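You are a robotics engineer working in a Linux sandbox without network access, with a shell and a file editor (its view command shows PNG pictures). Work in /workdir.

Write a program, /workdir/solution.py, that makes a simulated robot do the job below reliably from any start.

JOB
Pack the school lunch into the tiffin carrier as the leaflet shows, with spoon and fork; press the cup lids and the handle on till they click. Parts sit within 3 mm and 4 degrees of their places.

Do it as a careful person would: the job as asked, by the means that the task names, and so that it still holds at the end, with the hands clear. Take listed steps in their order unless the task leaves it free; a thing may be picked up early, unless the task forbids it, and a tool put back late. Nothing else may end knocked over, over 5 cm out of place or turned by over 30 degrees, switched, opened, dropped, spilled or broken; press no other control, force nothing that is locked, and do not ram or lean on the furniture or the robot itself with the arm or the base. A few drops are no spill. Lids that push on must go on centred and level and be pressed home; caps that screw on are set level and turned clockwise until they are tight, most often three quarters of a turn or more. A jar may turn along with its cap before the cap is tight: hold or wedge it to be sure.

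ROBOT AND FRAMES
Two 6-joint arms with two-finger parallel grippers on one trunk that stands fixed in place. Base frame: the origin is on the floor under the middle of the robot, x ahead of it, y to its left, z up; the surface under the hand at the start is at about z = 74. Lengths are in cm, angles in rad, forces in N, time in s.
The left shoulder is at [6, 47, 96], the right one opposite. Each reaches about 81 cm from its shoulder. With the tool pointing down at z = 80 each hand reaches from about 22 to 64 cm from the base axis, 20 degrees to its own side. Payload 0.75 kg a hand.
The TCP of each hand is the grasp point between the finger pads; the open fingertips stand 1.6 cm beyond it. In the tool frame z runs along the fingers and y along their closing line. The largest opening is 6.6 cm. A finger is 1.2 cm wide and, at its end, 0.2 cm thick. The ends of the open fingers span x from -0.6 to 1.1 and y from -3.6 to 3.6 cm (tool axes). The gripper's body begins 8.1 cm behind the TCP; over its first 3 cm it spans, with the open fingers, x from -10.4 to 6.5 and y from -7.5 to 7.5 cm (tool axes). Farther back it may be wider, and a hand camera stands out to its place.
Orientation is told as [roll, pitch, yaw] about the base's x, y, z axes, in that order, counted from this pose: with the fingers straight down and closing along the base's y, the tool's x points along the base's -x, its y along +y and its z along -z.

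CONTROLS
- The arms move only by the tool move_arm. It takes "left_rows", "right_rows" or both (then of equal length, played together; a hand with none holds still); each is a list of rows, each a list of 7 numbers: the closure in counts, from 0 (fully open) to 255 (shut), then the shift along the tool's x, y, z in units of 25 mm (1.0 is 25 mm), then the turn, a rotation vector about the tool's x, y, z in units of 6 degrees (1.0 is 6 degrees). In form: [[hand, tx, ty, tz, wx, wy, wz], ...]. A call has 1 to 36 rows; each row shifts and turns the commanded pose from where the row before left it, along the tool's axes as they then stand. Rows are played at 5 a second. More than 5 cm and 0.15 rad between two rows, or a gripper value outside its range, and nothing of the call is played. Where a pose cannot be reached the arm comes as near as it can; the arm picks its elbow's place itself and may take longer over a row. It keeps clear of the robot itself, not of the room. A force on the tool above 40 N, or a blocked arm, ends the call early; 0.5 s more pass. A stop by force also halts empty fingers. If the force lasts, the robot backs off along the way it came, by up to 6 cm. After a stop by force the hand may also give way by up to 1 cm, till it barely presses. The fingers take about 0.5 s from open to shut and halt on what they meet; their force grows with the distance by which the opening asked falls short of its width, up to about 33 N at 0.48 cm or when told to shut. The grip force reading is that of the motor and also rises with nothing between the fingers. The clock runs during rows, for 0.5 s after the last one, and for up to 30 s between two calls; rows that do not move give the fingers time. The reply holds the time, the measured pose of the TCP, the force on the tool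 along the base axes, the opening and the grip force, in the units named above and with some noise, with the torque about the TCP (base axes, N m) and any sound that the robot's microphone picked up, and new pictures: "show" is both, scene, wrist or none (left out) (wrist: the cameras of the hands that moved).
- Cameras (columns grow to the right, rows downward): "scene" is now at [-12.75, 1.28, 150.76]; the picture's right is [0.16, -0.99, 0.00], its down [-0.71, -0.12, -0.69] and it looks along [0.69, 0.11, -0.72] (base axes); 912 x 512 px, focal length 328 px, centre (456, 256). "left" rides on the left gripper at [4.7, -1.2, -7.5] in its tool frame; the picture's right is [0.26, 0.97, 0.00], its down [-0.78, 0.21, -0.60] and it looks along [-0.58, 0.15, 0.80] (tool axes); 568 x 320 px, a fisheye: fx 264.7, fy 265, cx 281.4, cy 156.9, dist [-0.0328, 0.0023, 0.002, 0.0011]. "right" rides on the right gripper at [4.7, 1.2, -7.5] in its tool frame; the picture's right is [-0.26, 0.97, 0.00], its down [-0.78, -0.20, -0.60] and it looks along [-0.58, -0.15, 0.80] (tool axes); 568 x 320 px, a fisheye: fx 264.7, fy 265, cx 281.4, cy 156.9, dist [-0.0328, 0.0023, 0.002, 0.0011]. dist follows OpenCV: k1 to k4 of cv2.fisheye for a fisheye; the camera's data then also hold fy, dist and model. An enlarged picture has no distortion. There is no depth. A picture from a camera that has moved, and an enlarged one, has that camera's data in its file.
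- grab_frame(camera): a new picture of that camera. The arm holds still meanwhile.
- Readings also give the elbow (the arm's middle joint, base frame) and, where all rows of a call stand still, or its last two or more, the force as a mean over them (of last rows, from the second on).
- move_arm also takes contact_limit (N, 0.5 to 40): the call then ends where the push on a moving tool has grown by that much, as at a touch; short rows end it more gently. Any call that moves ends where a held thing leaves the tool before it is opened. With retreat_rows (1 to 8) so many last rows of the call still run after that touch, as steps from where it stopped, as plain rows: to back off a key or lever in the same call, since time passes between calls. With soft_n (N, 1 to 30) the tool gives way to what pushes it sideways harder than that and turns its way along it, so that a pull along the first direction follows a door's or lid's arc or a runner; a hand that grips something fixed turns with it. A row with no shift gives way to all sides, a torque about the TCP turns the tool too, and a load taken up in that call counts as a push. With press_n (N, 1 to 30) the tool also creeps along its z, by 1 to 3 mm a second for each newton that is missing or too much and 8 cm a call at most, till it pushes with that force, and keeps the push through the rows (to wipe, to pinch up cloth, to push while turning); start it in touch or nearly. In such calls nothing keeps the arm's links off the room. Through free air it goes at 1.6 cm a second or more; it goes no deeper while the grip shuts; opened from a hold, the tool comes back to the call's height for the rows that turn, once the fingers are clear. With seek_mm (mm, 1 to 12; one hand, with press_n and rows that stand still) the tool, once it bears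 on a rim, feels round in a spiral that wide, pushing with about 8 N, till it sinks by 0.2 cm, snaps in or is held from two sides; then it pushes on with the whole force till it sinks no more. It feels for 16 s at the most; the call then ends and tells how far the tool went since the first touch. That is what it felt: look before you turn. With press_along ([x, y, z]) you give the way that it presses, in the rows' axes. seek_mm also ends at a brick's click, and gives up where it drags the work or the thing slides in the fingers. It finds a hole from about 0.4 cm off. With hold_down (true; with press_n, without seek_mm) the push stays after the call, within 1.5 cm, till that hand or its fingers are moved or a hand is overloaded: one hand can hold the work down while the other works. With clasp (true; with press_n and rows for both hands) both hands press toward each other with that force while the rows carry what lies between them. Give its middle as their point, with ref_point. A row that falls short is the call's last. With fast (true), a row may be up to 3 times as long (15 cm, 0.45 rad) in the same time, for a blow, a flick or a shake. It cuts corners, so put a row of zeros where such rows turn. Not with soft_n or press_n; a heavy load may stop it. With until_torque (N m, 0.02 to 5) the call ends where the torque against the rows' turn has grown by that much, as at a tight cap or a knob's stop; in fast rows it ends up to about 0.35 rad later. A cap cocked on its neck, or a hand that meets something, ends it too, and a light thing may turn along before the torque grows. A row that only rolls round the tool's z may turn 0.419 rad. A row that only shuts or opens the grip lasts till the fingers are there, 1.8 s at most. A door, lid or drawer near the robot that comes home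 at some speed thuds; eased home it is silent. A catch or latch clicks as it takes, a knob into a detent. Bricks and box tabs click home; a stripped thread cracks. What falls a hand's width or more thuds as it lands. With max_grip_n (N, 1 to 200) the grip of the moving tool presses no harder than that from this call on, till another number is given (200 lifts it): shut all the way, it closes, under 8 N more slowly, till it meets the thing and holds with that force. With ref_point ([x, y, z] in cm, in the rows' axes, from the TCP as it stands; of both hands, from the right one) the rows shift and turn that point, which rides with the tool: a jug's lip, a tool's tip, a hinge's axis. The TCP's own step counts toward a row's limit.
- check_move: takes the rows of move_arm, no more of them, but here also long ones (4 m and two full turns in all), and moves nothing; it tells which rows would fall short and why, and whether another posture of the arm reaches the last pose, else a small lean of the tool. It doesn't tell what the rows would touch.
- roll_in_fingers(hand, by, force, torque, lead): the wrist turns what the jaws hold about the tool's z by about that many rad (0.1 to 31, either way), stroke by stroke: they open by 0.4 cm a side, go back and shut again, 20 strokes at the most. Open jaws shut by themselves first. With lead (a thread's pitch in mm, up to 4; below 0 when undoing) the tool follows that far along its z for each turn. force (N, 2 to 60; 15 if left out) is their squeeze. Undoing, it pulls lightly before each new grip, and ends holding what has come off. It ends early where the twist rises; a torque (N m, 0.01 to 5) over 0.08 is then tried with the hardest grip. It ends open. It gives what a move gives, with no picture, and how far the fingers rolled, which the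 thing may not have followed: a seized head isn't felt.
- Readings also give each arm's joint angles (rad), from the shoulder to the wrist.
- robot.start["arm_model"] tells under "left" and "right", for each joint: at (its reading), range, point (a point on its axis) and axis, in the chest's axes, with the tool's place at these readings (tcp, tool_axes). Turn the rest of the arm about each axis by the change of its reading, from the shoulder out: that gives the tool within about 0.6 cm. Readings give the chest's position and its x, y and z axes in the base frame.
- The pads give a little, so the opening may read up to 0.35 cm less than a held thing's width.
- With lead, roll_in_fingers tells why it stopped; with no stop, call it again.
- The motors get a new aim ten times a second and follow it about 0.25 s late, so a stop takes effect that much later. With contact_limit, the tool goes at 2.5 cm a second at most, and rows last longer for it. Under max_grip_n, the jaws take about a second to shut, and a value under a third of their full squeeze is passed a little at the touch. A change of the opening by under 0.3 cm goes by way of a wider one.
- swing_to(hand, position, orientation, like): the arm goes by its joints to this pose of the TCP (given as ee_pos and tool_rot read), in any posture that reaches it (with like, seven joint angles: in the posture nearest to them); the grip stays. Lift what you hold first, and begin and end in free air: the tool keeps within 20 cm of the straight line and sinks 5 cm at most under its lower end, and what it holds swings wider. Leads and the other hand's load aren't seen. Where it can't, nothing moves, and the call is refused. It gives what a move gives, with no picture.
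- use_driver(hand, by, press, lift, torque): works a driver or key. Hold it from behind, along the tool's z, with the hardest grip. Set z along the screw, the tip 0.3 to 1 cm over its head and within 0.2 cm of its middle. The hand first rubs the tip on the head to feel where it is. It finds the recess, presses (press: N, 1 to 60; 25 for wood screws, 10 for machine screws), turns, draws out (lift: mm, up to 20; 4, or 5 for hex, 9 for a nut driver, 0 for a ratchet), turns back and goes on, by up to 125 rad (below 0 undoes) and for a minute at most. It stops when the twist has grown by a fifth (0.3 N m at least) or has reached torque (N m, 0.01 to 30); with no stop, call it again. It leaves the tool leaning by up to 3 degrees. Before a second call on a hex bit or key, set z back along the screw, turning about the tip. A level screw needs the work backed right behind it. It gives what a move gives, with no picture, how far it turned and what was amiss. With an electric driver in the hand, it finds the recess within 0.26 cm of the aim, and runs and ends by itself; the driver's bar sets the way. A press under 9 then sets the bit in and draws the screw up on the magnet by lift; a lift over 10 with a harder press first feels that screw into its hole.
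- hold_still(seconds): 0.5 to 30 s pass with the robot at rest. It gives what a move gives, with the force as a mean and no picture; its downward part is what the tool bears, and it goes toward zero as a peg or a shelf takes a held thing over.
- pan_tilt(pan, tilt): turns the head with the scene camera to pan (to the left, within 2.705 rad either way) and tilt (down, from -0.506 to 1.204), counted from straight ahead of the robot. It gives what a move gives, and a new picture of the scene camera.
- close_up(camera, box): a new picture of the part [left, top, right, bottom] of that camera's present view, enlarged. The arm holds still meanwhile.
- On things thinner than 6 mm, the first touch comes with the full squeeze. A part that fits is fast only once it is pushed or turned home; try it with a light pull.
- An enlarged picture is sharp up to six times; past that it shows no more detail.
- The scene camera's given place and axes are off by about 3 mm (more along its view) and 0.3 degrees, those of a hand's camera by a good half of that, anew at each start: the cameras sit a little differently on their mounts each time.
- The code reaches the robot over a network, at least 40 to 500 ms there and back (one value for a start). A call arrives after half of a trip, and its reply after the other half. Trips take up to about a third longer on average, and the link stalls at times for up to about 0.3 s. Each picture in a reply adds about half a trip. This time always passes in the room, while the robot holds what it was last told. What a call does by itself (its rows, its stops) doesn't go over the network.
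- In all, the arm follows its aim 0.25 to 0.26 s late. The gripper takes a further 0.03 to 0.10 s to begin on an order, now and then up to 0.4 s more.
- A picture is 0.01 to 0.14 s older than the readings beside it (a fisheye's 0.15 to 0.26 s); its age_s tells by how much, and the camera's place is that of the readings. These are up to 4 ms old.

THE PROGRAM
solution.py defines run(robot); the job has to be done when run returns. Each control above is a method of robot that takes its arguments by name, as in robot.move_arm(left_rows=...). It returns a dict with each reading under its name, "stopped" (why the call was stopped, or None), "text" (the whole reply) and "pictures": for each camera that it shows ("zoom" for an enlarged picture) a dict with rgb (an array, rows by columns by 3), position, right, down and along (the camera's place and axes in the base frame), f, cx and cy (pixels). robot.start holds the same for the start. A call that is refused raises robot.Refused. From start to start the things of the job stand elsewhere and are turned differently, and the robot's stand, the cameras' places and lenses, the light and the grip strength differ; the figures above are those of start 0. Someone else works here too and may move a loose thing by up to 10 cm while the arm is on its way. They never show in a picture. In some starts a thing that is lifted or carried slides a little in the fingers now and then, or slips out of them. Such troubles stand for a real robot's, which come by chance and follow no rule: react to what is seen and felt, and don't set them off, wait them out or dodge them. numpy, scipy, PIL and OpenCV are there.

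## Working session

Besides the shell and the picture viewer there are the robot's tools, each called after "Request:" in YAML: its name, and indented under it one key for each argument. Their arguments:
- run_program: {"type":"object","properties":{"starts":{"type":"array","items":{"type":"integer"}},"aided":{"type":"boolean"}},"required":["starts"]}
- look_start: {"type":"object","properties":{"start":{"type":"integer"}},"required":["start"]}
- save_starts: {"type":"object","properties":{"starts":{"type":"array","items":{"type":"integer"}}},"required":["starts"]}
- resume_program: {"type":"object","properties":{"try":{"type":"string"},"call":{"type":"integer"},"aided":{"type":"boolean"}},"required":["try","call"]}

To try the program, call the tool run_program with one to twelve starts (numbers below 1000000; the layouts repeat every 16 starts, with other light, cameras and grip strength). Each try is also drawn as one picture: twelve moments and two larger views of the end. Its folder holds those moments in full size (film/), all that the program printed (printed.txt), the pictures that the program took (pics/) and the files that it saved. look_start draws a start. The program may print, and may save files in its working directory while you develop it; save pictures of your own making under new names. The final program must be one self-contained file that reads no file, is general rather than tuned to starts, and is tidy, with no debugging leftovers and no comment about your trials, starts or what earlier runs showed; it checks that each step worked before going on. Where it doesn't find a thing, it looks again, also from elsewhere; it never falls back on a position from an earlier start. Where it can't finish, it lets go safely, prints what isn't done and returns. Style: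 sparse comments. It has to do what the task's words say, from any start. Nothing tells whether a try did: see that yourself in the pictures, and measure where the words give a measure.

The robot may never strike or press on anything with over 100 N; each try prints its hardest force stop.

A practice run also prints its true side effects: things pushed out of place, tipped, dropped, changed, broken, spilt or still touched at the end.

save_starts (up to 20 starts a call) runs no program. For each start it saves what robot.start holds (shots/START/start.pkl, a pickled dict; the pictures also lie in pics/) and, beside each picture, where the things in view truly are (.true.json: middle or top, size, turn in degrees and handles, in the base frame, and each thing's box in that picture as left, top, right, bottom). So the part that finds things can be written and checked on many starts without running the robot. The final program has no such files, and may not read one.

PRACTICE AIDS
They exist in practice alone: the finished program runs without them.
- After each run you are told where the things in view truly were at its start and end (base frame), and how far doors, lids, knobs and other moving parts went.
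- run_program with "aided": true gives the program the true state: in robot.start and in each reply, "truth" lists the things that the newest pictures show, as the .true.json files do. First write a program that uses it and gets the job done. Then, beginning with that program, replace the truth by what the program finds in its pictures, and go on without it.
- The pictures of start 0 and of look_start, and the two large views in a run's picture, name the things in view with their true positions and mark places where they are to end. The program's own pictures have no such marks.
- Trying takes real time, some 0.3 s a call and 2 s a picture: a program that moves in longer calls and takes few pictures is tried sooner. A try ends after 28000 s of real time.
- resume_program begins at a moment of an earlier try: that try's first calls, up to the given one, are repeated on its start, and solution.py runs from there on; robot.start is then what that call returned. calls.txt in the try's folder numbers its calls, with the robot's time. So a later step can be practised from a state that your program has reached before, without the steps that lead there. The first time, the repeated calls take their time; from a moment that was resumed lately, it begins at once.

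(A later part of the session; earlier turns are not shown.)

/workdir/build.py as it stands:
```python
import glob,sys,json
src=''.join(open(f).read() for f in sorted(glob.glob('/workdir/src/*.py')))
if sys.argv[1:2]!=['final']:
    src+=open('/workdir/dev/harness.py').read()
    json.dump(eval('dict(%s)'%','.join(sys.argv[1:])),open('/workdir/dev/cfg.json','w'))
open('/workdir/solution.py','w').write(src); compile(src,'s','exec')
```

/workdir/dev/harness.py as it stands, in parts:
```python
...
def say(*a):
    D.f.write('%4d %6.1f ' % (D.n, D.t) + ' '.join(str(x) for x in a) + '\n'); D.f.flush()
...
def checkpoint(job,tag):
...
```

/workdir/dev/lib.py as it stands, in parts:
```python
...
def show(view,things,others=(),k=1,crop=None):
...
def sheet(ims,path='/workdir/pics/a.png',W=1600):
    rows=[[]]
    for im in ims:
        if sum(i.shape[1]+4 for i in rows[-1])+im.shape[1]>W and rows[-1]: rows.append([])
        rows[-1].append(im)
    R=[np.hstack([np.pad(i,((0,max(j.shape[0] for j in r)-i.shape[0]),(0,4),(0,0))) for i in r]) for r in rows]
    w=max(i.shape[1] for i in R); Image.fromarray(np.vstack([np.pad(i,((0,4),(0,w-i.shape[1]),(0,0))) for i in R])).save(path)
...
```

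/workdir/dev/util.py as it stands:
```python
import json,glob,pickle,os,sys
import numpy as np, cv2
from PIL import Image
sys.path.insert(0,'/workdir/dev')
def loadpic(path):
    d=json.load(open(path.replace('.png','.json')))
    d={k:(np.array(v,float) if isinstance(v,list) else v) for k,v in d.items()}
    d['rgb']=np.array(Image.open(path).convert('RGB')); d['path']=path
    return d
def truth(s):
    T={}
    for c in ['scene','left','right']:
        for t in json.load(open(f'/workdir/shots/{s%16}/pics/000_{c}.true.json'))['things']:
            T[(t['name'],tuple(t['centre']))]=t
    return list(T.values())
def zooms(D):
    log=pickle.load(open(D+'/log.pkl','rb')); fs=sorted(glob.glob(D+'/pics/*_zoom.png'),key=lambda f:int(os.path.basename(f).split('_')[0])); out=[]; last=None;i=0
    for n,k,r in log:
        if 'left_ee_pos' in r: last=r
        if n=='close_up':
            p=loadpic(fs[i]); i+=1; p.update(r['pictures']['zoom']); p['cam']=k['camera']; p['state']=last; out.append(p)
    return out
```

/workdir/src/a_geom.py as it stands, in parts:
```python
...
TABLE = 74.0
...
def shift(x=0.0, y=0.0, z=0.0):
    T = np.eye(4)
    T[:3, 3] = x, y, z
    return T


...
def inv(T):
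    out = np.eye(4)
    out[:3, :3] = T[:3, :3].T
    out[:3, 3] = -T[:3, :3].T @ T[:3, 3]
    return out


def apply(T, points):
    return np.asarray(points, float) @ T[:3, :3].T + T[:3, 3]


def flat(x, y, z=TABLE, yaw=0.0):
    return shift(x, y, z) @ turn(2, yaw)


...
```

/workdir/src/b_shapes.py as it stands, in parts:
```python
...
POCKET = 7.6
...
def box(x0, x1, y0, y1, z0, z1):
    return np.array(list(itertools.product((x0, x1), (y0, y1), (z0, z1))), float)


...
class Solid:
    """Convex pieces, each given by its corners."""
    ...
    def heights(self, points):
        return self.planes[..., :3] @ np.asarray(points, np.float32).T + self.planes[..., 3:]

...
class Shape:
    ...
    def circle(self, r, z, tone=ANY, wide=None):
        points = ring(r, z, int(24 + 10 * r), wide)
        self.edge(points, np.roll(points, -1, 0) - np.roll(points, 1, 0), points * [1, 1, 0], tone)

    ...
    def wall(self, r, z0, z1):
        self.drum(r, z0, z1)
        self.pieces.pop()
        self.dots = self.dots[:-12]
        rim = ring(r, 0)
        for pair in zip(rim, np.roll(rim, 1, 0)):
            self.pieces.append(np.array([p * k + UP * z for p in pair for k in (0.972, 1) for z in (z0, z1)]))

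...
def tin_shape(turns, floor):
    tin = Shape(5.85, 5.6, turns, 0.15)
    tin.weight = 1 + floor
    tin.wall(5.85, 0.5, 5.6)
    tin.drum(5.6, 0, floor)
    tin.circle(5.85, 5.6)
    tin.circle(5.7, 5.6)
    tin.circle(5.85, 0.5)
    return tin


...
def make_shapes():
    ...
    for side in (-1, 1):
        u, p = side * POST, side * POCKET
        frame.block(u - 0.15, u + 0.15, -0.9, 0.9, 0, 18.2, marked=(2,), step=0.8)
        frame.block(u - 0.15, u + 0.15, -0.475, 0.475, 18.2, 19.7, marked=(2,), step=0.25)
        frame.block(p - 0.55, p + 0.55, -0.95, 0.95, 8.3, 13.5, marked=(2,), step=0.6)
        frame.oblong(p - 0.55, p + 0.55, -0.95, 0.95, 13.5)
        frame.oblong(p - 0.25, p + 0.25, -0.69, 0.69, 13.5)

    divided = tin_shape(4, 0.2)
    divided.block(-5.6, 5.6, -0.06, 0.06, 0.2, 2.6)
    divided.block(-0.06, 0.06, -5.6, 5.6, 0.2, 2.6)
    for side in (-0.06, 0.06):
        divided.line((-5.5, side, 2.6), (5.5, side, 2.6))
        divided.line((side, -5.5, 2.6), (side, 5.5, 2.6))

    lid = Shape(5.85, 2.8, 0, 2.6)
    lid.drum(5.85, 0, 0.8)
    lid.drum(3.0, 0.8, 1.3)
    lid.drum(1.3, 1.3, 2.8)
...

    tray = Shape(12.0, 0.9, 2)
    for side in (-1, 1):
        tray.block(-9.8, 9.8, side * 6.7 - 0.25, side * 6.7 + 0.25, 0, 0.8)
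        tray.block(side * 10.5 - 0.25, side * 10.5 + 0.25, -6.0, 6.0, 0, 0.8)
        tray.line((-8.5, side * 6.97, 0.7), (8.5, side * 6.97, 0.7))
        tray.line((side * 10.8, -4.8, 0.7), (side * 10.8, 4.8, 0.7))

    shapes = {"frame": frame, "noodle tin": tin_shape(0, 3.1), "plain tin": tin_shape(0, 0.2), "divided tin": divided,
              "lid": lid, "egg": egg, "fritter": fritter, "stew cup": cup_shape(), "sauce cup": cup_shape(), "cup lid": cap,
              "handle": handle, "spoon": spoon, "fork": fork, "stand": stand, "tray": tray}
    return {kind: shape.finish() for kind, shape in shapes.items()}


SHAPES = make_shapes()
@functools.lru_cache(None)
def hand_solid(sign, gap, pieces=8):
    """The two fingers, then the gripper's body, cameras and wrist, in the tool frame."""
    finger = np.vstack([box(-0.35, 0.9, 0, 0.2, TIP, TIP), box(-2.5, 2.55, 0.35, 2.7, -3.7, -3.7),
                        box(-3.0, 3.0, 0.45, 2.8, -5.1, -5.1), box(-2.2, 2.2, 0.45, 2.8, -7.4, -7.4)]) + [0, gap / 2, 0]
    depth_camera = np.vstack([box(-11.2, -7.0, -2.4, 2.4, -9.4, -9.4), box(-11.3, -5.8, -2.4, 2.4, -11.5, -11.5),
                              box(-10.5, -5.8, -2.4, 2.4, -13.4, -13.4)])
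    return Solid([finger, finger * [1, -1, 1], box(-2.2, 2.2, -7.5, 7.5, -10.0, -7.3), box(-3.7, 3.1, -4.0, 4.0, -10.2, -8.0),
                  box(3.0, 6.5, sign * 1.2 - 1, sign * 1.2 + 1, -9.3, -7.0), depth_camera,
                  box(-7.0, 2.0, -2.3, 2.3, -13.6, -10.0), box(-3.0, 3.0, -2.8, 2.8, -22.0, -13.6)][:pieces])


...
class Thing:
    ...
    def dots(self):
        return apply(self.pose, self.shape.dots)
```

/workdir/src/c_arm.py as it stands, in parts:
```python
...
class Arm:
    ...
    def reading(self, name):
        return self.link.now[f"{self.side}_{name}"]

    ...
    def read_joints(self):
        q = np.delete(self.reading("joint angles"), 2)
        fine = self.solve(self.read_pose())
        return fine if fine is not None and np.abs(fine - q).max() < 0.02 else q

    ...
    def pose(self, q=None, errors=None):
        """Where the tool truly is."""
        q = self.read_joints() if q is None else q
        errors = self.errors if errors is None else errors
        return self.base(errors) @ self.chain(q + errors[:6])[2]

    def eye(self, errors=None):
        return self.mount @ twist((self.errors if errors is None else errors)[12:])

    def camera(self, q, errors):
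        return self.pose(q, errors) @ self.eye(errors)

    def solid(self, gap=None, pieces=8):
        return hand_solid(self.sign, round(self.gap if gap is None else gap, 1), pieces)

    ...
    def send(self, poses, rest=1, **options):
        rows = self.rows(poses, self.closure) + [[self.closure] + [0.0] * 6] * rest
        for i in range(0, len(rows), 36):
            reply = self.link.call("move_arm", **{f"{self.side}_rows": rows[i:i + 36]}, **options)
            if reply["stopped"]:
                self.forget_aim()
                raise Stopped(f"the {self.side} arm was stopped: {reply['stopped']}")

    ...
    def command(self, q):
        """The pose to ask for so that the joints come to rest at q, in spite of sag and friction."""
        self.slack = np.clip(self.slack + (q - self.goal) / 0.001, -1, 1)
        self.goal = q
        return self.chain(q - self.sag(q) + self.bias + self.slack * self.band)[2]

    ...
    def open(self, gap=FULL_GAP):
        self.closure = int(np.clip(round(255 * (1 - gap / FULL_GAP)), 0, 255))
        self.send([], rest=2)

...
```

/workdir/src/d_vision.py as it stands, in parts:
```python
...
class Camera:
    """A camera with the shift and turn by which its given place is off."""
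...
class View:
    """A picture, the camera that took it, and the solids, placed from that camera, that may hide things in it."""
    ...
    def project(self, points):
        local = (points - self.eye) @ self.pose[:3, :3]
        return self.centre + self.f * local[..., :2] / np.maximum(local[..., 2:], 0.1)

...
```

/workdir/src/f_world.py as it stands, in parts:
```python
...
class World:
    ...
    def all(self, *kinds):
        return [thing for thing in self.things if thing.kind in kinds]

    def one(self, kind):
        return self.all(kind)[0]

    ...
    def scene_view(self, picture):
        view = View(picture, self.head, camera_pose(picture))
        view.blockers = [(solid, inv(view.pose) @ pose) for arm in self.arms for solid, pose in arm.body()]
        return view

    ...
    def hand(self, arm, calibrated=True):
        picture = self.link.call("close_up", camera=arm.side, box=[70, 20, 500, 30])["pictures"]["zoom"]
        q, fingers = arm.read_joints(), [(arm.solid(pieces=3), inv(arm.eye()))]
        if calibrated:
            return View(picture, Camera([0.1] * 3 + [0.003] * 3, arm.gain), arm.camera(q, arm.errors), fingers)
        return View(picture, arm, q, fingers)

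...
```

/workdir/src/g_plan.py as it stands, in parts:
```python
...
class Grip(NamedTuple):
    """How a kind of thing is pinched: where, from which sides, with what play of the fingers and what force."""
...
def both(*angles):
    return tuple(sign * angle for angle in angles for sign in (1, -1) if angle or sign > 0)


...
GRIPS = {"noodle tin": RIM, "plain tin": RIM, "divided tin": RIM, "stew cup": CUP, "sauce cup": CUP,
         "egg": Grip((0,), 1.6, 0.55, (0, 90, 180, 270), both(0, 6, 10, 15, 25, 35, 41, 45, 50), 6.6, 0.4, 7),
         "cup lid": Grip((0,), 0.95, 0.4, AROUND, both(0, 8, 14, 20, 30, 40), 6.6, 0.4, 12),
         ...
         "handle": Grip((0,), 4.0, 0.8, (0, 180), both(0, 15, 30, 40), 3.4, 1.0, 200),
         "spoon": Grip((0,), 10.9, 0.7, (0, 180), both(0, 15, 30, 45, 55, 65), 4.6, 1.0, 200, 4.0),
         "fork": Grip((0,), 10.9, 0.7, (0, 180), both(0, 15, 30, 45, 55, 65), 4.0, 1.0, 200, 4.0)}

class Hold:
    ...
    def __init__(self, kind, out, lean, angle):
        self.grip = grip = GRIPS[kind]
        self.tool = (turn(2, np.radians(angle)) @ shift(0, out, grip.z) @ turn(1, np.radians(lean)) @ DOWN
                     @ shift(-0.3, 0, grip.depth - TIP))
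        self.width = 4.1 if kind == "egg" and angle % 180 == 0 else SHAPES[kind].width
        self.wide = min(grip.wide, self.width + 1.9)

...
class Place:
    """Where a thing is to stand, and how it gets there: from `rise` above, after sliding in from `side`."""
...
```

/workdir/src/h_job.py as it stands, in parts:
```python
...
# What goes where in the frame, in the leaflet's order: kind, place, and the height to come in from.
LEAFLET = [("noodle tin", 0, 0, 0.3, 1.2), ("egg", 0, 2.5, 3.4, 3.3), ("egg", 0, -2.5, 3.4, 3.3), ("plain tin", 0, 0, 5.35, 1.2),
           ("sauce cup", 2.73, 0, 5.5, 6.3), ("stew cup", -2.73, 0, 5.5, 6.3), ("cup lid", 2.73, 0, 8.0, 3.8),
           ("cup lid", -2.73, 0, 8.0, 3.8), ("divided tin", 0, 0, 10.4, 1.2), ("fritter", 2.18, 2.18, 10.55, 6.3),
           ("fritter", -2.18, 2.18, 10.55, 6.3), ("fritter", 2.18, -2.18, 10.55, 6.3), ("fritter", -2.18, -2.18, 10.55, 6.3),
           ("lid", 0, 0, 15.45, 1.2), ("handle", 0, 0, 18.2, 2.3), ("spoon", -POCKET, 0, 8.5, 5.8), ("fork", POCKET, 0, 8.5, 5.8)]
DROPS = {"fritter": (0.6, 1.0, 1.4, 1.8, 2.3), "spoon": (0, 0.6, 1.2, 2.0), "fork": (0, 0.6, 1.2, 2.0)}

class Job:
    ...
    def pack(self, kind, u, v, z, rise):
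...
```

View /workdir/pics/a.png

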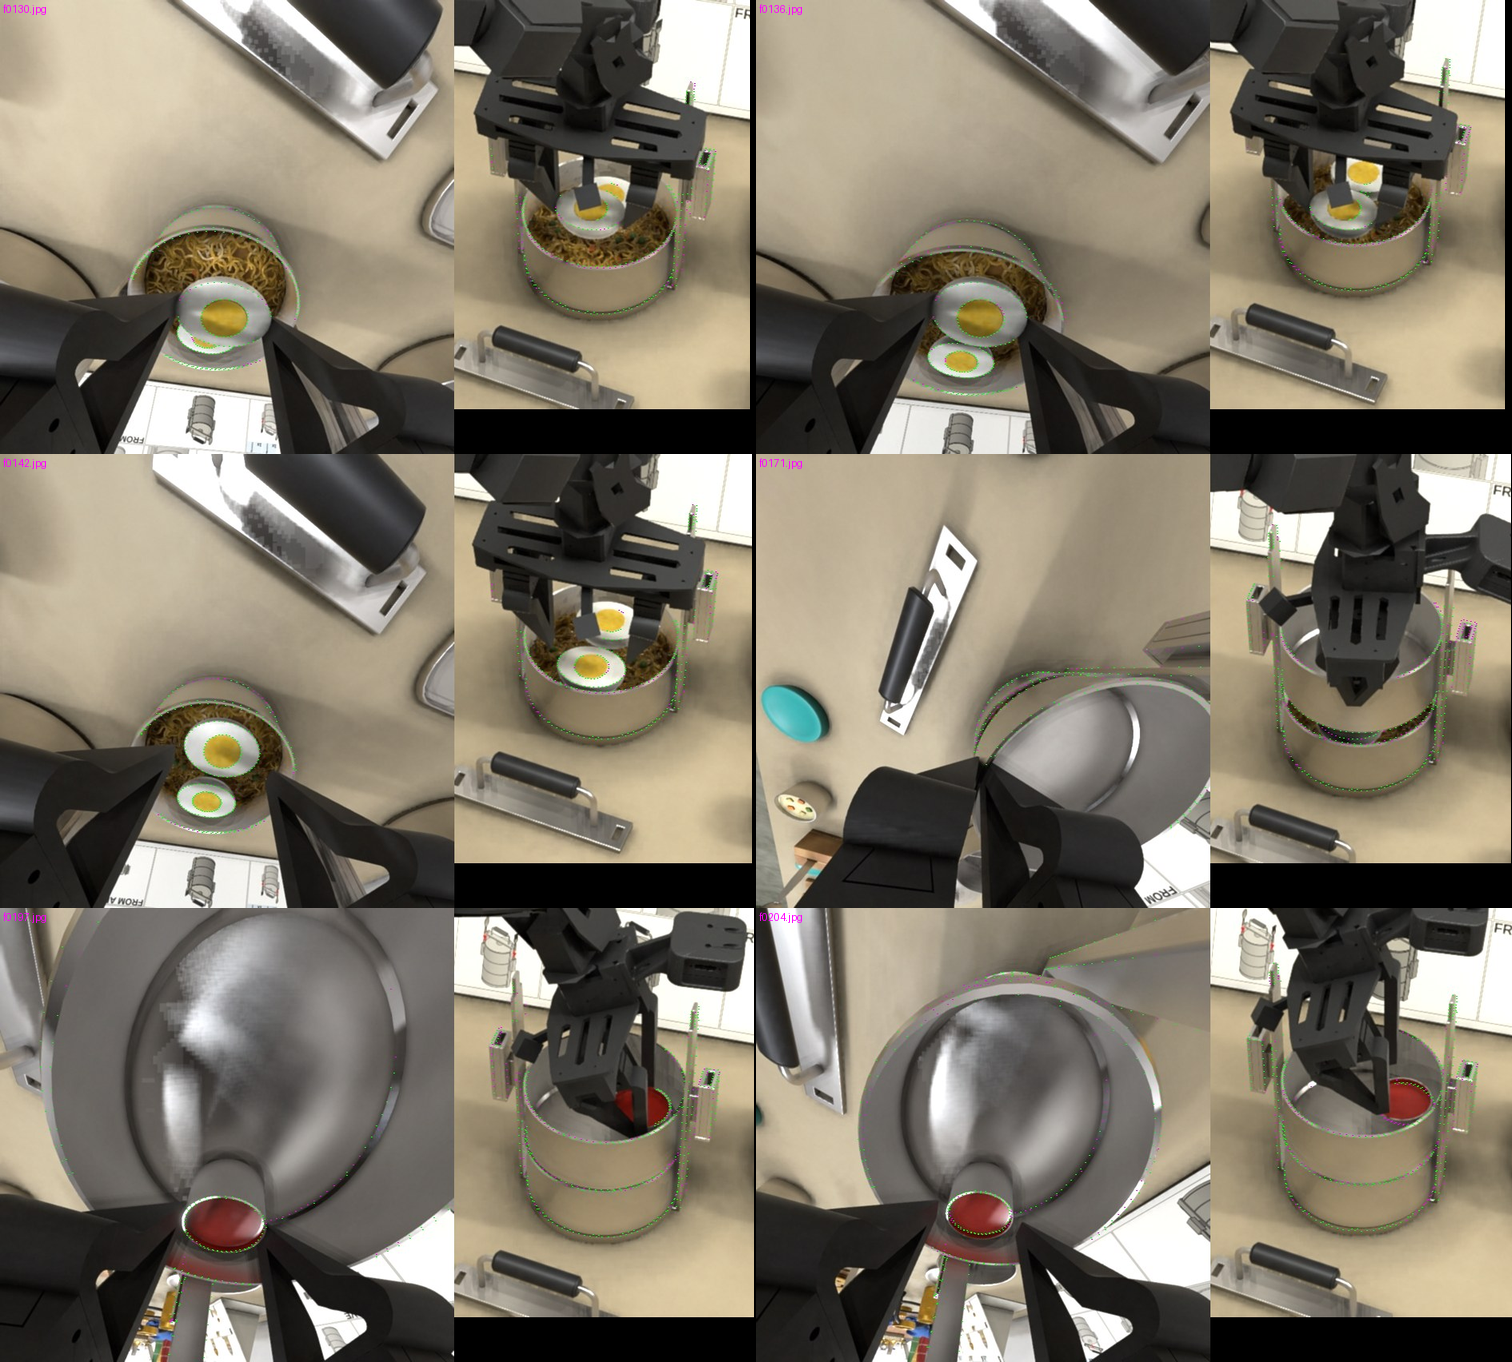

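```bash
cd /workdir && python3 - <<'E'
import pickle
for n,name,k,r in pickle.load(open('runs/013_start3/log.pkl','rb')):
    if name=='move_arm' and not any(any(row[1:]) for row in k['left_rows']): print(n,k['left_rows'][0][0],'asked %.2f'%(6.6*(1-k['left_rows'][0][0]/255)),r['left_finger_gap'],r['left_finger_force'],r['left_force'],r['left_ee_pos'])
E
ls runs/013_start3/pics | grep png | tr '\n' ' '; cat dev/hull.py | head -50
```

```text
84 0 asked 6.60 6.58 0.2 [2.1, -0.3, -3.1] [30.4, 29.22, 82.03]
91 255 asked 0.00 4.98 8.1 [4.4, -3.9, -0.4] [30.72, 29.48, 76.48]
110 38 asked 5.62 5.68 0.0 [-6.7, 4.0, 1.8] [55.86, 22.24, 80.19]
116 0 asked 6.60 6.56 0.0 [-3.6, 0.4, 0.5] [46.9, 34.9, 81.94]
124 255 asked 0.00 4.97 7.6 [-3.2, 0.7, 1.4] [47.56, 34.97, 76.56]
139 40 asked 5.56 5.59 0.0 [-0.8, 0.1, 2.3] [50.88, 22.2, 79.79]
145 178 asked 1.99 2.05 0.1 [-5.7, -0.5, 1.4] [57.37, 48.21, 82.19]
154 255 asked 0.00 0.3 32.3 [4.3, 0.3, 5.5] [57.35, 48.0, 78.92]
175 206 asked 1.27 1.29 0.0 [-0.3, -0.5, 3.1] [47.74, 20.5, 84.29]
181 23 asked 6.00 5.98 0.0 [0.4, 0.3, 2.2] [43.51, 6.52, 82.09]
187 255 asked 0.00 4.32 9.9 [-1.0, 1.2, 1.9] [44.55, 5.78, 77.95]
201 67 asked 4.87 4.85 0.0 [1.5, 0.1, 2.8] [53.51, 19.55, 83.09]
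102_zoom.png 106_zoom.png 107_zoom.png 109_zoom.png 115_zoom.png 116_zoom.png 119_zoom.png 120_zoom.png 124_zoom.png 125_zoom.png 136_zoom.png 137_zoom.png 138_zoom.png 142_zoom.png 143_zoom.png 145_zoom.png 152_zoom.png 153_zoom.png 155_zoom.png 156_zoom.png 162_zoom.png 163_zoom.png 168_zoom.png 169_zoom.png 170_zoom.png 174_zoom.png 175_zoom.png 177_zoom.png 185_zoom.png 186_zoom.png 189_zoom.png 190_zoom.png 200_zoom.png 201_zoom.png 208_zoom.png 209_zoom.png 210_zoom.png 213_zoom.png 214_zoom.png 216_zoom.png 221_zoom.png 222_zoom.png 224_zoom.png 225_zoom.png 229_zoom.png 230_zoom.png 236_zoom.png 237_zoom.png 238_zoom.png from meas import *
Z=zooms('/workdir/runs/008_start2')
V=[]
for p in Z:
    c=Cam(p); st=p['state']; pr,Rr=np.array(st['left_ee_pos']),rpy2R(st['left_tool_rot'])
    q=q6(st,'left'); o=dict(q=q,st=st)
    R,t=pred(X*np.r_[np.ones(6),np.zeros(6),np.ones(10)],o,(np.eye(3),np.zeros(3)))
    g=cv2.cvtColor(c.rgb,cv2.COLOR_RGB2GRAY).astype(np.float32)
    m=g<165
    sd=cv2.distanceTransform((~m).astype(np.uint8),cv2.DIST_L2,5)-cv2.distanceTransform(m.astype(np.uint8),cv2.DIST_L2,5)
    V.append((c,R,t,sd))
# finger tips: rightmost silhouette points near the predicted tips
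def tips(x):
    r=[]
    for c,R,t,sd in V:
        for s in (-1,1):
            for e in (-1,1):
                P=t+x[:3]+R@[x[3]+e*.4,s*3.38+x[4],1.45]
                u=c.px(P)
                if 3<u[1]<508: r.append(map_coordinates(sd,[[u[1]],[u[0]]],order=1)[0])
    return np.array(r)
G=np.stack(np.meshgrid(np.arange(-3,3.5,.1),np.arange(2,7,.1),np.arange(-7,2,.1),indexing='ij'),-1)
def carve(G,d,tol=0.7):
    keep=np.ones(G.shape[:3],bool)
    for c,R,t,sd in V:
        u=c.px(G@R.T+t+d); ok=(u[...,1]>1)&(u[...,1]<510)
        v=map_coordinates(sd,[u[...,1],u[...,0]],order=1,mode='nearest'); keep&=~ok|(v<tol)
    return keep
from scipy.optimize import minimize
Gs=np.concatenate([G[::2,::2,45::2],G[::2,::2,45::2]*[1,-1,1]],1)
def vol(d):
    w=np.ones(Gs.shape[:3])
    for c,R,t,sd in V:
        u=c.px(Gs@R.T+t+np.r_[0,0,0]+d[0]*V[0][0].R[:,1]+d[1]*V[0][0].R[:,2]); ok=(u[...,1]>1)&(u[...,1]<510)
        v=map_coordinates(sd,[u[...,1],u[...,0]],order=1,mode='nearest'); w=np.minimum(w,np.where(ok,1/(1+np.exp(np.clip(v,-20,20))),1))
    return -w.sum()
best=min(((vol([a,0]),a,0) for a in np.arange(-1,1.1,.03)))
print(best)
d=best[1]*V[0][0].R[:,1]
G=np.stack(np.meshgrid(np.arange(-3,3.5,.05),np.arange(2,7,.05),np.arange(-8,2.5,.25),indexing='ij'),-1)
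for sg in (1,-1):
    K=carve(G*[1,sg,1],d,.3); print('finger',sg)
    for k in range(K.shape[2]-1,-1,-2):
        if K[:,:,k].any():
            P=G[:,:,k][K[:,:,k]]; print('z %.2f x %.2f %.2f y %.2f %.2f'%(P[0,2],P[:,0].min(),P[:,0].max(),P[:,1].min(),P[:,1].max()), 'outer x',P[P[:,1]>P[:,1].max()-.15][:,0].min().round(2),P[P[:,1]>P[:,1].max()-.15][:,0].max().round(2))
G=np.stack(np.meshgrid(np.arange(-13,8,.1),np.arange(-9,9,.1),np.arange(-22,-6,.5),indexing='ij'),-1)
K=carve(G,d,.3)
ims=[cv2.putText(np.dstack([K[:,:,k].astype(np.uint8)*255]*3).copy(),'%.1f'%G[0,0,k,2],(0,12),0,.5,(255,0,255)) for k in range(K.shape[2]-1,1,-1)][:24]
for im in ims: im[::10,::10]=(0,160,0); im[130,:]=(255,0,0); im[:,90]=(255,0,0)
sheet([ims[i:i+8] for i in range(0,24,8)])
```

```bash
cd /workdir/dev && cat >> lib.py <<'E'
def restore(path):
    class U(pickle.Unpickler):
        def persistent_load(s,p): return SHAPES[p[1]] if p[0]=='shape' else globals()[p[1]]
    return U(open(path,'rb')).load()
class Replay:
    """pictures and readings of a run by call number"""
    def __init__(s,run,ck):
        s.dir=glob.glob('/workdir/runs/%s*'%run)[0] if '/' not in run else run; s.log=pickle.load(open(s.dir+'/log.pkl','rb')); s.job=restore(s.dir+'/ck_%s.pkl'%ck if '/' not in str(ck) else ck)[0]
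        fs=sorted(glob.glob(s.dir+'/pics/*_zoom.png'),key=lambda f:int(os.path.basename(f).split('_')[0])); cs=[e for e in s.log if e[1]=='close_up']
        s.files={e[0]:f for e,f in zip(cs[::-1],fs[::-1])}; s.by={e[0]:e for e in s.log}
    def at(s,n): s.job.link.now=[e[3] for e in s.log if e[0]<=n and 'left_ee_pos' in e[3]][-1]
    def view(s,n):
        s.at(n); p=loadpic(s.files[n]); cam=s.by[n][2]['camera']; w=s.job.world
        if cam=='scene': return w.scene_view(p)
        arm=s.job.left if cam=='left' else s.job.right
        return View(p,Camera([0.1]*3+[0.003]*3,arm.gain),arm.camera(arm.read_joints(),arm.errors),[(arm.solid(pieces=3),inv(arm.eye()))])
def draw_solid(im,view,solid,pose,k=1):
    for planes in solid.planes:
        P=solid.corners[np.abs((planes[:,:3]@solid.corners.T+planes[:,3:]).max(0))<2e-3]
        cv2.polylines(im,[cv2.convexHull(np.int32((view.project(apply(pose,P))+.5)*k))],True,(0,255,255),1)
    return im
E
cat > t32.py <<'E'
from lib import *
R=Replay('013',3); ims=[]
for n in (102,113,136,142):
    v=R.view(n); L=R.job.left; L.nudge=np.eye(4); im=show(v,R.job.world.all('frame'),k=2); ims.append(draw_solid(im,v,L.solid(),L.pose(),2)[:800,500:1300])
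    F=R.job.world.one('frame'); d=L.solid().heights(apply(inv(L.pose()),F.dots())).max(1).min(1); print(n,d)
sheet(ims,W=1620)
E
python3 t32.py
```

```text
102 [0.98 0.52 0.07 1.6  3.38 8.35 3.28 2.78]
113 [0.75 0.11 0.46 1.54 3.34 8.84 3.24 3.36]
136 [0.72 0.82 0.47 1.98 5.14 3.57 3.67 3.17]
142 [0.5  0.49 0.95 2.01 5.43 3.61 3.71 3.3 ]
```

View /workdir/pics/a.png

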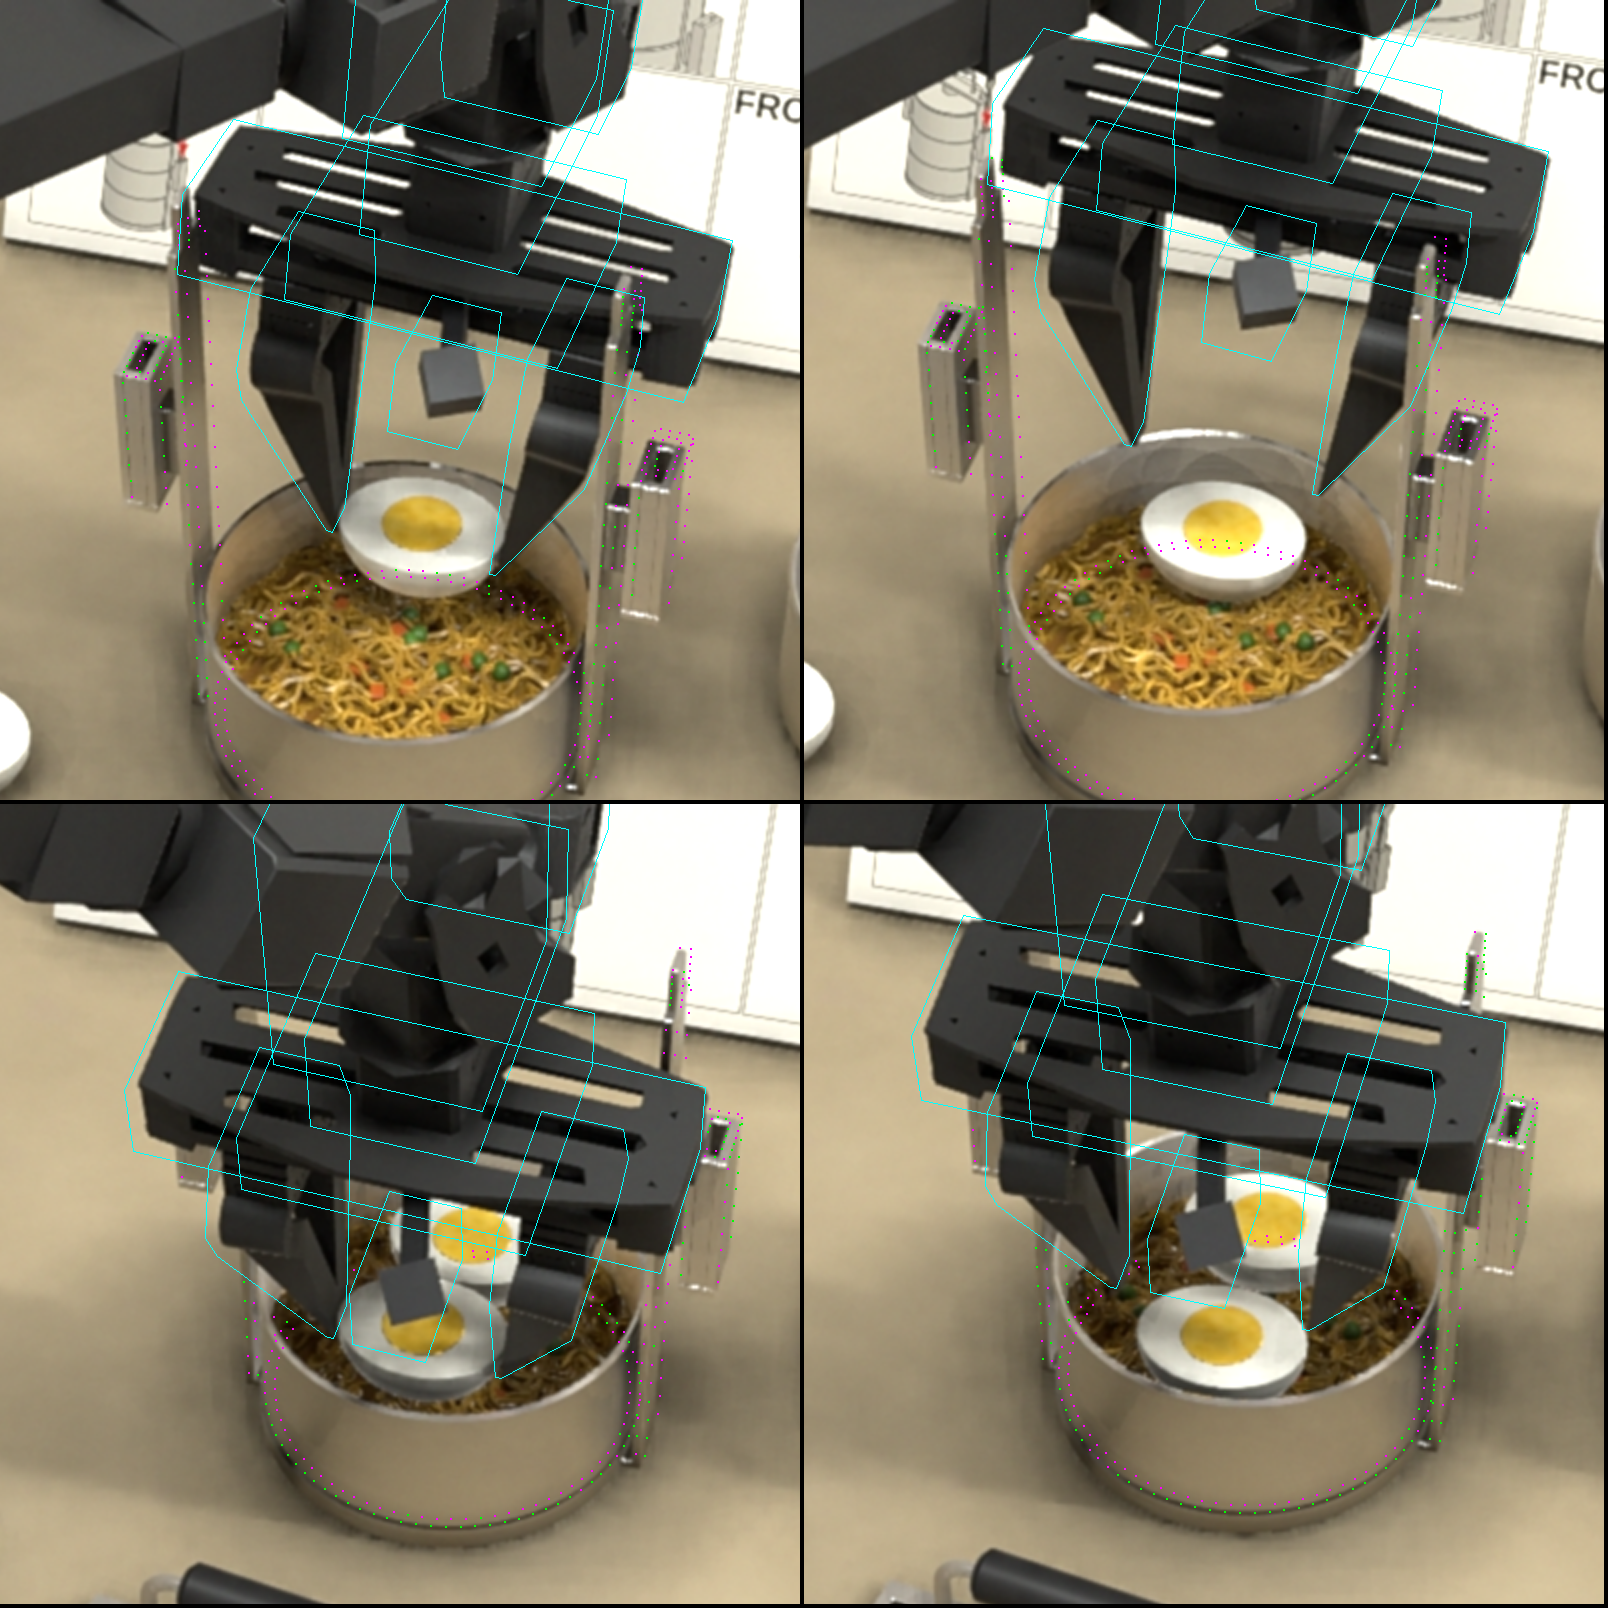

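```bash
cd /workdir
python3 - <<'E'
p='/workdir/src/b_shapes.py'; s=open(p).read()
s=s.replace('''    tin.wall(5.85, 0.5, 5.6)''','''    tin.wall(5.85, 0.6, 5.6)''').replace("tin.circle(5.85, 0.5)","tin.circle(5.85, 0.6)")
s=s.replace("tin_shape(4, 0.2)","tin_shape(4, 0.8)").replace("tin_shape(0, 3.1)","tin_shape(0, 2.8)").replace("tin_shape(0, 0.2)","tin_shape(0, 0.8)")
s=s.replace("tin.weight = 1 + floor","tin.weight = 1.3 * floor").replace("0.06, 0.2, 2.6)","0.06, 0.8, 2.6)").replace("5.6, 0.2, 2.6)","5.6, 0.8, 2.6)")
s=s.replace('''    return Solid([finger, finger * [1, -1, 1], box(-2.2, 2.2, -7.5, 7.5, -10.0, -7.3), box(-3.7, 3.1, -4.0, 4.0, -10.2, -8.0),
                  box(3.0''','''    rail = np.vstack([box(-2.2, 2.2, -7.5, 7.5, -10.2, -7.4), box(-3.7, 3.2, -2.5, 2.5, -10.2, -7.9)])
    return Solid([finger, finger * [1, -1, 1], rail,
                  box(3.0''').replace("pieces=8","pieces=None")
open(p,'w').write(s)
p='/workdir/src/c_arm.py'; s=open(p).read()
s=s.replace("pieces=8","pieces=None")
open(p,'w').write(s)
p='/workdir/src/h_job.py'; s=open(p).read()
a=s.index('LEAFLET = '); b=s.index('DROPS')
s=s[:a]+'''LEAFLET = [("noodle tin", 0, 0, 0.4, 1.2), ("egg", 0, 2.5, 3.2, 3.3), ("egg", 0, -2.5, 3.2, 3.3), ("plain tin", 0, 0, 5.4, 1.2),
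           ("sauce cup", 2.73, 0, 6.2, 5.5), ("stew cup", -2.73, 0, 6.2, 5.5), ("cup lid", 2.73, 0, 8.7, 3.0),
           ("cup lid", -2.73, 0, 8.7, 3.0), ("divided tin", 0, 0, 10.4, 1.2), ("fritter", 2.18, 2.18, 11.2, 5.5),
           ("fritter", -2.18, 2.18, 11.2, 5.5), ("fritter", 2.18, -2.18, 11.2, 5.5), ("fritter", -2.18, -2.18, 11.2, 5.5),
           ("lid", 0, 0, 15.4, 1.2), ("handle", 0, 0, 18.2, 2.3), ("spoon", -POCKET, 0, 8.5, 5.8), ("fork", POCKET, 0, 8.5, 5.8)]
'''+s[b:]
s=s.replace('"fritter": (0.6, 1.0, 1.4, 1.8, 2.3)','"fritter": (0, 0.3, 0.6, 1.0, 1.4, 1.8)')
open(p,'w').write(s)
p='/workdir/src/g_plan.py'; s=open(p).read()
s=s.replace('"egg": Grip((0,), 1.6, 0.55, (0, 90, 180, 270), both(0, 6, 10, 15, 25, 35, 41, 45, 50)','"egg": Grip((0,), 1.75, 0.45, (0, 90, 180, 270), both(0, 6, 10, 14, 18, 25, 35, 41, 45, 50)')
s=s.replace("10.9, 0.7, (0, 180), both(0, 15, 30, 45, 55, 65), 4.6","10.9, 0.7, (0, 90, 180, 270), both(0, 15, 30, 45, 55, 65, 75), 4.6")
s=s.replace("10.9, 0.7, (0, 180), both(0, 15, 30, 45, 55, 65), 4.0","10.9, 0.7, (0, 90, 180, 270), both(0, 15, 30, 45, 55, 65, 75), 4.0")
s=s.replace('''        self.width = 4.1 if kind == "egg" and angle % 180 == 0 else SHAPES[kind].width
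''','''        self.width = {("egg", 0): 4.1, ("spoon", 90): 0.5, ("fork", 90): 0.25}.get((kind, angle % 180), SHAPES[kind].width)
''')
open(p,'w').write(s)
E
cat dev/t21.py
```

```text
# planner dry run on true layouts
from lib import *
def world_for(s):
    link=Link(FakeRobot(pickle.load(open(f'/workdir/shots/{s}/start.pkl','rb')))); L=Arm(link,'left'); R=Arm(link,'right'); W=World(link,[L,R])
    for a,p in ((L,(25,58,112)),(R,(30,-35,105))):
        q=a.joints(flat(*p)@DOWN); a.goal=q; a.read_joints=(lambda q=q:q)
    W.things=true_things(s); f=W.one('frame'); y=wrap(yaw_of(f.pose)+np.pi/4,np.pi)-np.pi/4; f.pose=flat(*f.pose[:3,3],y)
    W.things+= [Thing('cup lid',flat(33.7,9.7)),Thing('cup lid',flat(31.6,-3.5))] if s==2 else []
    yy,zz=np.meshgrid(np.arange(0,46,1.5),np.arange(0,28,1.5)); D=np.c_[73.4-yy.ravel()*.14+zz.ravel()*.5,yy.ravel(),74+zz.ravel()]
    xx,zz=np.meshgrid(np.arange(26,80,1.5),np.arange(0,33,1.5)); W.clutter=np.vstack([D,np.c_[xx.ravel(),xx.ravel()*0+66,74+zz.ravel()]])
    return W,L,R
if __name__=='__main__':
  for s in map(int,sys.argv[1:]):
    W,L,R=world_for(s); f=W.one('frame'); A=lambda:f.pose; o=[]; t0=time.time()
    seq=[('noodle tin',0,0,.3,1.3,5),('egg',0,2.5,3.4,3.3,0),('egg',0,-2.5,3.4,3.3,0),('plain tin',0,0,5.35,1.3,5),('sauce cup',2.73,0,5.5,6.3,0),('stew cup',-2.73,0,5.5,6.3,0),('cup lid',2.73,0,7.9,4,0),('cup lid',-2.73,0,7.9,4,0),('divided tin',0,0,10.4,1.3,5)]+[('fritter',a*2.18,b*2.18,10.55,6.3,0) for a in(1,-1) for b in (1,-1)]+[('lid',0,0,15.45,1.3,5),('handle',0,0,18.2,2.3,0),('spoon',-7.6,0,8.5,5.8,0),('fork',7.6,0,8.5,5.8,0)]
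    for k,u,v,z,rise,side in seq[:int(os.environ.get("N",99))]:
        c=[t for t in W.all(k) if not t.packed]
        if not c: c=[Thing(k,flat(36,12))]; W.things+=c
        t=c[0]; P=Place(A,shift(u,v,z),rise,side,(0,.6,1.0,1.4,1.8,2.3) if k in("fritter","spoon","fork") else (0,.3))
        m,h=choose_hold(W,L,t,P); tag=''
        if h is None:
            m,h=choose_hold(W,L,t,P,flat(38,18,t.pose[2,3],yaw_of(t.pose))); tag='R'
        if h is None: o.append(k[:3]+' NONE')
        else:
            b=P.best(Space(W,L,[t]),h,same_yaws(k)); o.append('%s%s %.1f/%.1f l%.0f'%(k[:3],tag,m,b[0],np.degrees(np.pi-lean_of(h.tool)))+(' d%.1f'%b[1][2] if b[1][2] else '')+(' w%.0f'%h.width if k=='egg' else ''))
        t.pose=P.pose; t.packed=True
    print(s,'%.0fs'%(time.time()-t0),' | '.join(o),flush=True)
```

```bash
cd /workdir/dev && python3 - <<'E'
s=open('t21.py').read()
a=s.index("    seq=["); b=s.index("        c=[t for")
s=s[:a]+"    for k,u,v,z,rise in LEAFLET[:int(os.environ.get('N',99))]:\n"+s[b:]
s=s.replace('P=Place(A,shift(u,v,z),rise,side,(0,.6,1.0,1.4,1.8,2.3) if k in("fritter","spoon","fork") else (0,.3))','P=Place(f,shift(u,v,z),rise,5.0*(SHAPES[k].radius==5.85),DROPS.get(k,(0,.3)))')
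s=s.replace("if k=='egg'","if k in('egg','spoon','fork')").replace("w%.0f","w%.1f")
open('t21.py','w').write(s)
E
export OMP_NUM_THREADS=1 OPENBLAS_NUM_THREADS=1; (python3 t21.py 0 1 2 3 4 5 6 7 > /tmp/d1.txt 2>&1 &) ; (python3 t21.py 8 9 10 11 12 13 14 15 > /tmp/d2.txt 2>&1 &)
cd /workdir; cat > dev/s2.py <<'E'
w=job.world; F=w.one('frame')
for t in w.things:
    if t.packed and 'tin' in t.kind: t.pose=F.pose@shift(z=.4 if 'nood' in t.kind else 5.4)
    elif t.packed: t.pose=F.pose@flat(0,2.5*np.sign((inv(F.pose)@t.pose)[1,3]),3.2)
def push(self,arm):
    for force in (4,8,12,16,20,25,30):
        arm.push=force; arm.send([arm.command(arm.goal)]); say('push',force,arm.reading('force'),'z %.2f'%(arm.pose()[2,3]-TABLE),self.link.heard)
        if 'click' in self.link.heard: break
    arm.push=0; arm.send([arm.command(arm.goal)]); self.link.heard=''; w.hand(arm)
Job.push=push
while job.done<9:
    job.pack(*LEAFLET[job.done]); job.done+=1; checkpoint(job,str(job.done))
E
python3 build.py moves=1 "resume='/workdir/runs/013_start3/ck_4.pkl'" force_resume=1 "script='/workdir/dev/s2.py'"
```

```text
(no output)
```

Request:
resume_program:
  try: "013_start3"
  call: 179
  aided: true

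```text
start 3: the program ran to its end; ended at 302 s after 1 calls; force stops 0; side effects: none; picture: runs/014_start3/film.png
truly, at the start (base frame, cm): tiffin carrier frame middle [52.9, 22.5, 83.8], turned -90.0 degrees; noodle tin middle [59.5, 38.7, 76.8], turned 89.0 degrees; plain tin middle [56.0, 53.4, 76.8], turned 98.0 degrees; divided tin middle [59.1, 5.7, 76.8], turned 106.0 degrees; tiffin carrier lid middle [59.4, -11.0, 75.4], turned 88.0 degrees; boiled egg half middle [30.5, 30.1, 75.0], turned -145.0 degrees; boiled egg half middle [47.3, 34.8, 75.0], turned -93.0 degrees; sweet rice fritter middle [28.8, 44.6, 75.4], turned 18.0 degrees; sweet rice fritter middle [32.6, 38.1, 75.9], turned 105.0 degrees; sweet rice fritter middle [37.8, 48.5, 75.8], turned -54.0 degrees; sweet rice fritter middle [32.5, 60.0, 75.4], turned -30.0 degrees; stew cup middle [32.7, 2.2, 75.5], turned -165.0 degrees; sauce cup middle [44.4, 5.8, 75.5], turned 37.0 degrees; tiffin spoon middle [34.7, -8.1, 81.1], turned -89.0 degrees; tiffin fork middle [41.1, -8.0, 81.1], turned -89.0 degrees; carrier handle middle [40.6, 23.1, 76.4], turned 85.0 degrees
truly, at the end (base frame, cm): tiffin carrier frame middle [53.1, 22.3, 83.8], turned -88.0 degrees; noodle tin middle [53.2, 22.2, 77.2], turned -13.0 degrees; plain tin middle [55.9, 39.0, 76.8], turned 78.0 degrees; divided tin middle [59.1, 5.7, 76.8], turned 106.0 degrees; tiffin carrier lid middle [59.4, -11.0, 75.4], turned 88.0 degrees; boiled egg half middle [55.6, 22.5, 78.1], turned -89.0 degrees; boiled egg half middle [50.6, 22.2, 78.1], turned -90.0 degrees; sweet rice fritter middle [28.8, 44.6, 75.4], turned 18.0 degrees; sweet rice fritter middle [32.6, 38.1, 75.9], turned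 105.0 degrees; sweet rice fritter middle [37.8, 48.5, 75.8], turned -54.0 degrees; sweet rice fritter middle [32.5, 60.0, 75.4], turned -30.0 degrees; stew cup middle [32.7, 2.2, 75.5], turned -165.0 degrees; sauce cup middle [44.4, 5.8, 75.5], turned 37.0 degrees; tiffin spoon middle [34.7, -8.1, 81.1], turned -89.0 degrees; tiffin fork middle [41.1, -8.0, 81.1], turned -89.0 degrees; carrier handle middle [40.6, 23.1, 76.4], turned 85.0 degrees
ution.py", line 505, in send
    reply = self.link.call("move_arm", **{f"{self.side}_rows": rows[i:i + 36]}, **options)
  File "solution.py", line 368, in call
    raise Trouble(f"{name} was refused: {why}")
<run_path>.Trouble: move_arm was refused: row 1 steps farther than a row can; nothing moved
```

```bash
cd /workdir; head -3 runs/013_start3/calls.txt; sed -n '80,86p;172,182p' runs/013_start3/calls.txt; tail -2 runs/013_start3/calls.txt; cat runs/014_start3/printed.txt | head; tail -14 runs/014_start3/calls.txt; cat /tmp/d1.txt /tmp/d2.txt
```

```text
1 2.5 s swing_to
2 4.2 s swing_to
3 5.5 s pan_tilt
80 160.8 s move_arm
81 160.9 s close_up
82 161.2 s close_up
83 164.7 s move_arm
84 166.2 s move_arm
85 166.3 s close_up
86 166.7 s close_up
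172 297.5 s move_arm
173 298.6 s move_arm
174 300.4 s move_arm
175 301.6 s move_arm
176 303.7 s move_arm
177 303.8 s close_up
178 304.1 s close_up
179 304.7 s close_up
180 314.0 s move_arm
181 315.2 s move_arm
182 315.4 s close_up
204 348.4 s close_up
205 349.1 s close_up
ution.py", line 505, in send
    reply = self.link.call("move_arm", **{f"{self.side}_rows": rows[i:i + 36]}, **options)
  File "solution.py", line 368, in call
    raise Trouble(f"{name} was refused: {why}")
<run_path>.Trouble: move_arm was refused: row 1 steps farther than a row can; nothing moved

166 284.9 s move_arm
167 285.9 s move_arm
168 287.0 s move_arm
169 288.0 s move_arm
170 288.2 s close_up
171 288.4 s close_up
172 290.3 s move_arm
173 291.3 s move_arm
174 293.2 s move_arm
175 294.4 s move_arm
176 296.4 s move_arm
177 296.5 s close_up
178 296.8 s close_up
179 297.4 s close_up
0 50s noo -0.0/-0.0 l0 | egg -0.6/-0.5 l6 w5.1 | egg -0.6/-0.4 l14 d0.3 w5.1 | pla -0.0/-0.0 l0 | sau -0.4/-0.3 l21 | ste -0.4/-0.4 l8 | cup -0.4/-0.2 l8 | cup -0.4/-0.2 l8 | div -0.3/-0.0 l30 | fri -1.1/-0.9 l22 d1.0 | fri -1.1/-0.9 l22 d1.0 | fri -1.0/-0.9 l15 d1.0 | fri -1.0/-0.9 l15 d1.0 | lidR -0.0/-0.0 l0 | han -0.1/-0.1 l0 | spo -0.4/-0.1 l30 w2.8 | for -2.1/-1.1 l45 d1.2 w0.2
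1 41s noo -0.0/-0.0 l0 | egg -0.6/-0.5 l6 w5.1 | egg -0.5/-0.4 l10 w5.1 | pla -0.0/-0.0 l0 | sau -0.5/-0.3 l21 | ste -0.4/-0.4 l8 | cup -0.4/-0.2 l8 | cup -0.4/-0.2 l8 | div -0.3/-0.0 l30 | fri -1.1/-0.9 l15 d1.0 | fri -1.0/-0.9 l15 d1.0 | fri -1.0/-0.9 l15 d1.0 | fri -1.0/-0.9 l15 d1.0 | lidR -0.0/-0.0 l0 | hanR -0.1/-0.1 l0 | spo -0.3/-0.1 l15 w2.8 | for -0.5/-0.3 l30 w2.2
2 53s noo -0.2/-0.2 l0 | egg -0.5/-0.5 l6 w5.1 | egg -0.5/-0.4 l10 w5.1 | pla -0.0/-0.0 l0 | sau -0.4/-0.3 l21 | ste -0.4/-0.4 l8 | cup -0.4/-0.2 l8 | cup -0.4/-0.2 l8 | div -0.2/-0.0 l15 | fri -1.0/-0.9 l15 d1.0 | fri -1.0/-0.9 l15 d1.0 | fri -1.0/-0.9 l15 d1.0 | friR -1.1/-0.9 l15 d1.0 | lidR -0.0/-0.0 l0 | han -0.4/-0.1 l40 | spo -0.4/-0.1 l30 w2.8 | forR -0.4/-0.3 l15 w2.2
8 53s noo -0.0/-0.0 l0 | egg -0.6/-0.4 l10 w5.1 | egg -0.5/-0.4 l10 w5.1 | pla -0.0/-0.0 l0 | sauR -0.6/-0.3 l17 | ste -0.4/-0.4 l8 | cup -0.4/-0.2 l8 | cup -0.4/-0.2 l8 | div -0.3/-0.1 l30 | fri -1.0/-0.9 l15 d1.0 | fri -1.0/-0.9 l15 d1.0 | fri -1.0/-0.8 l22 d1.0 | fri -1.0/-0.9 l15 d1.0 | lidR -0.1/-0.0 l0 | han -0.1/-0.0 l0 | spo -0.4/-0.1 l30 w2.8 | for -0.6/-0.3 l30 w2.2
9 38s noo -0.0/-0.0 l0 | egg NONE | egg -0.5/-0.4 l10 w5.1 | pla -0.0/-0.0 l0 | sauR -0.5/-0.3 l21 | ste -0.4/-0.4 l8 | cup -0.4/-0.2 l8 | cup -0.4/-0.2 l8 | div -0.3/-0.0 l30 | fri -1.0/-0.9 l15 d1.0 | fri -1.0/-0.9 l15 d1.0 | fri -1.0/-0.9 l15 d1.0 | fri -1.2/-1.1 l8 d1.4 | lidR -0.1/-0.1 l0 | han -0.2/-0.1 l15 | spo -0.3/-0.1 l15 w2.8 | for -0.7/-0.3 l30 w2.2
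10 55s noo -0.0/-0.0 l0 | eggR -0.6/-0.5 l6 w5.1 | egg -0.6/-0.4 l10 w5.1 | pla -0.0/-0.0 l0 | sauR -0.5/-0.3 l21 | ste -0.5/-0.4 l8 | cup -0.4/-0.2 l8 | cup -0.4/-0.2 l8 | div -0.2/-0.0 l15 | fri -1.0/-0.9 l15 d1.0 | fri -1.0/-0.9 l15 d1.0 | fri -1.1/-0.9 l15 d1.0 | fri -1.0/-0.9 l15 d1.0 | lidR -0.0/-0.0 l0 | han -0.1/-0.1 l0 | spo -0.3/-0.1 l15 w2.8 | for -0.6/-0.3 l30 w2.2
```

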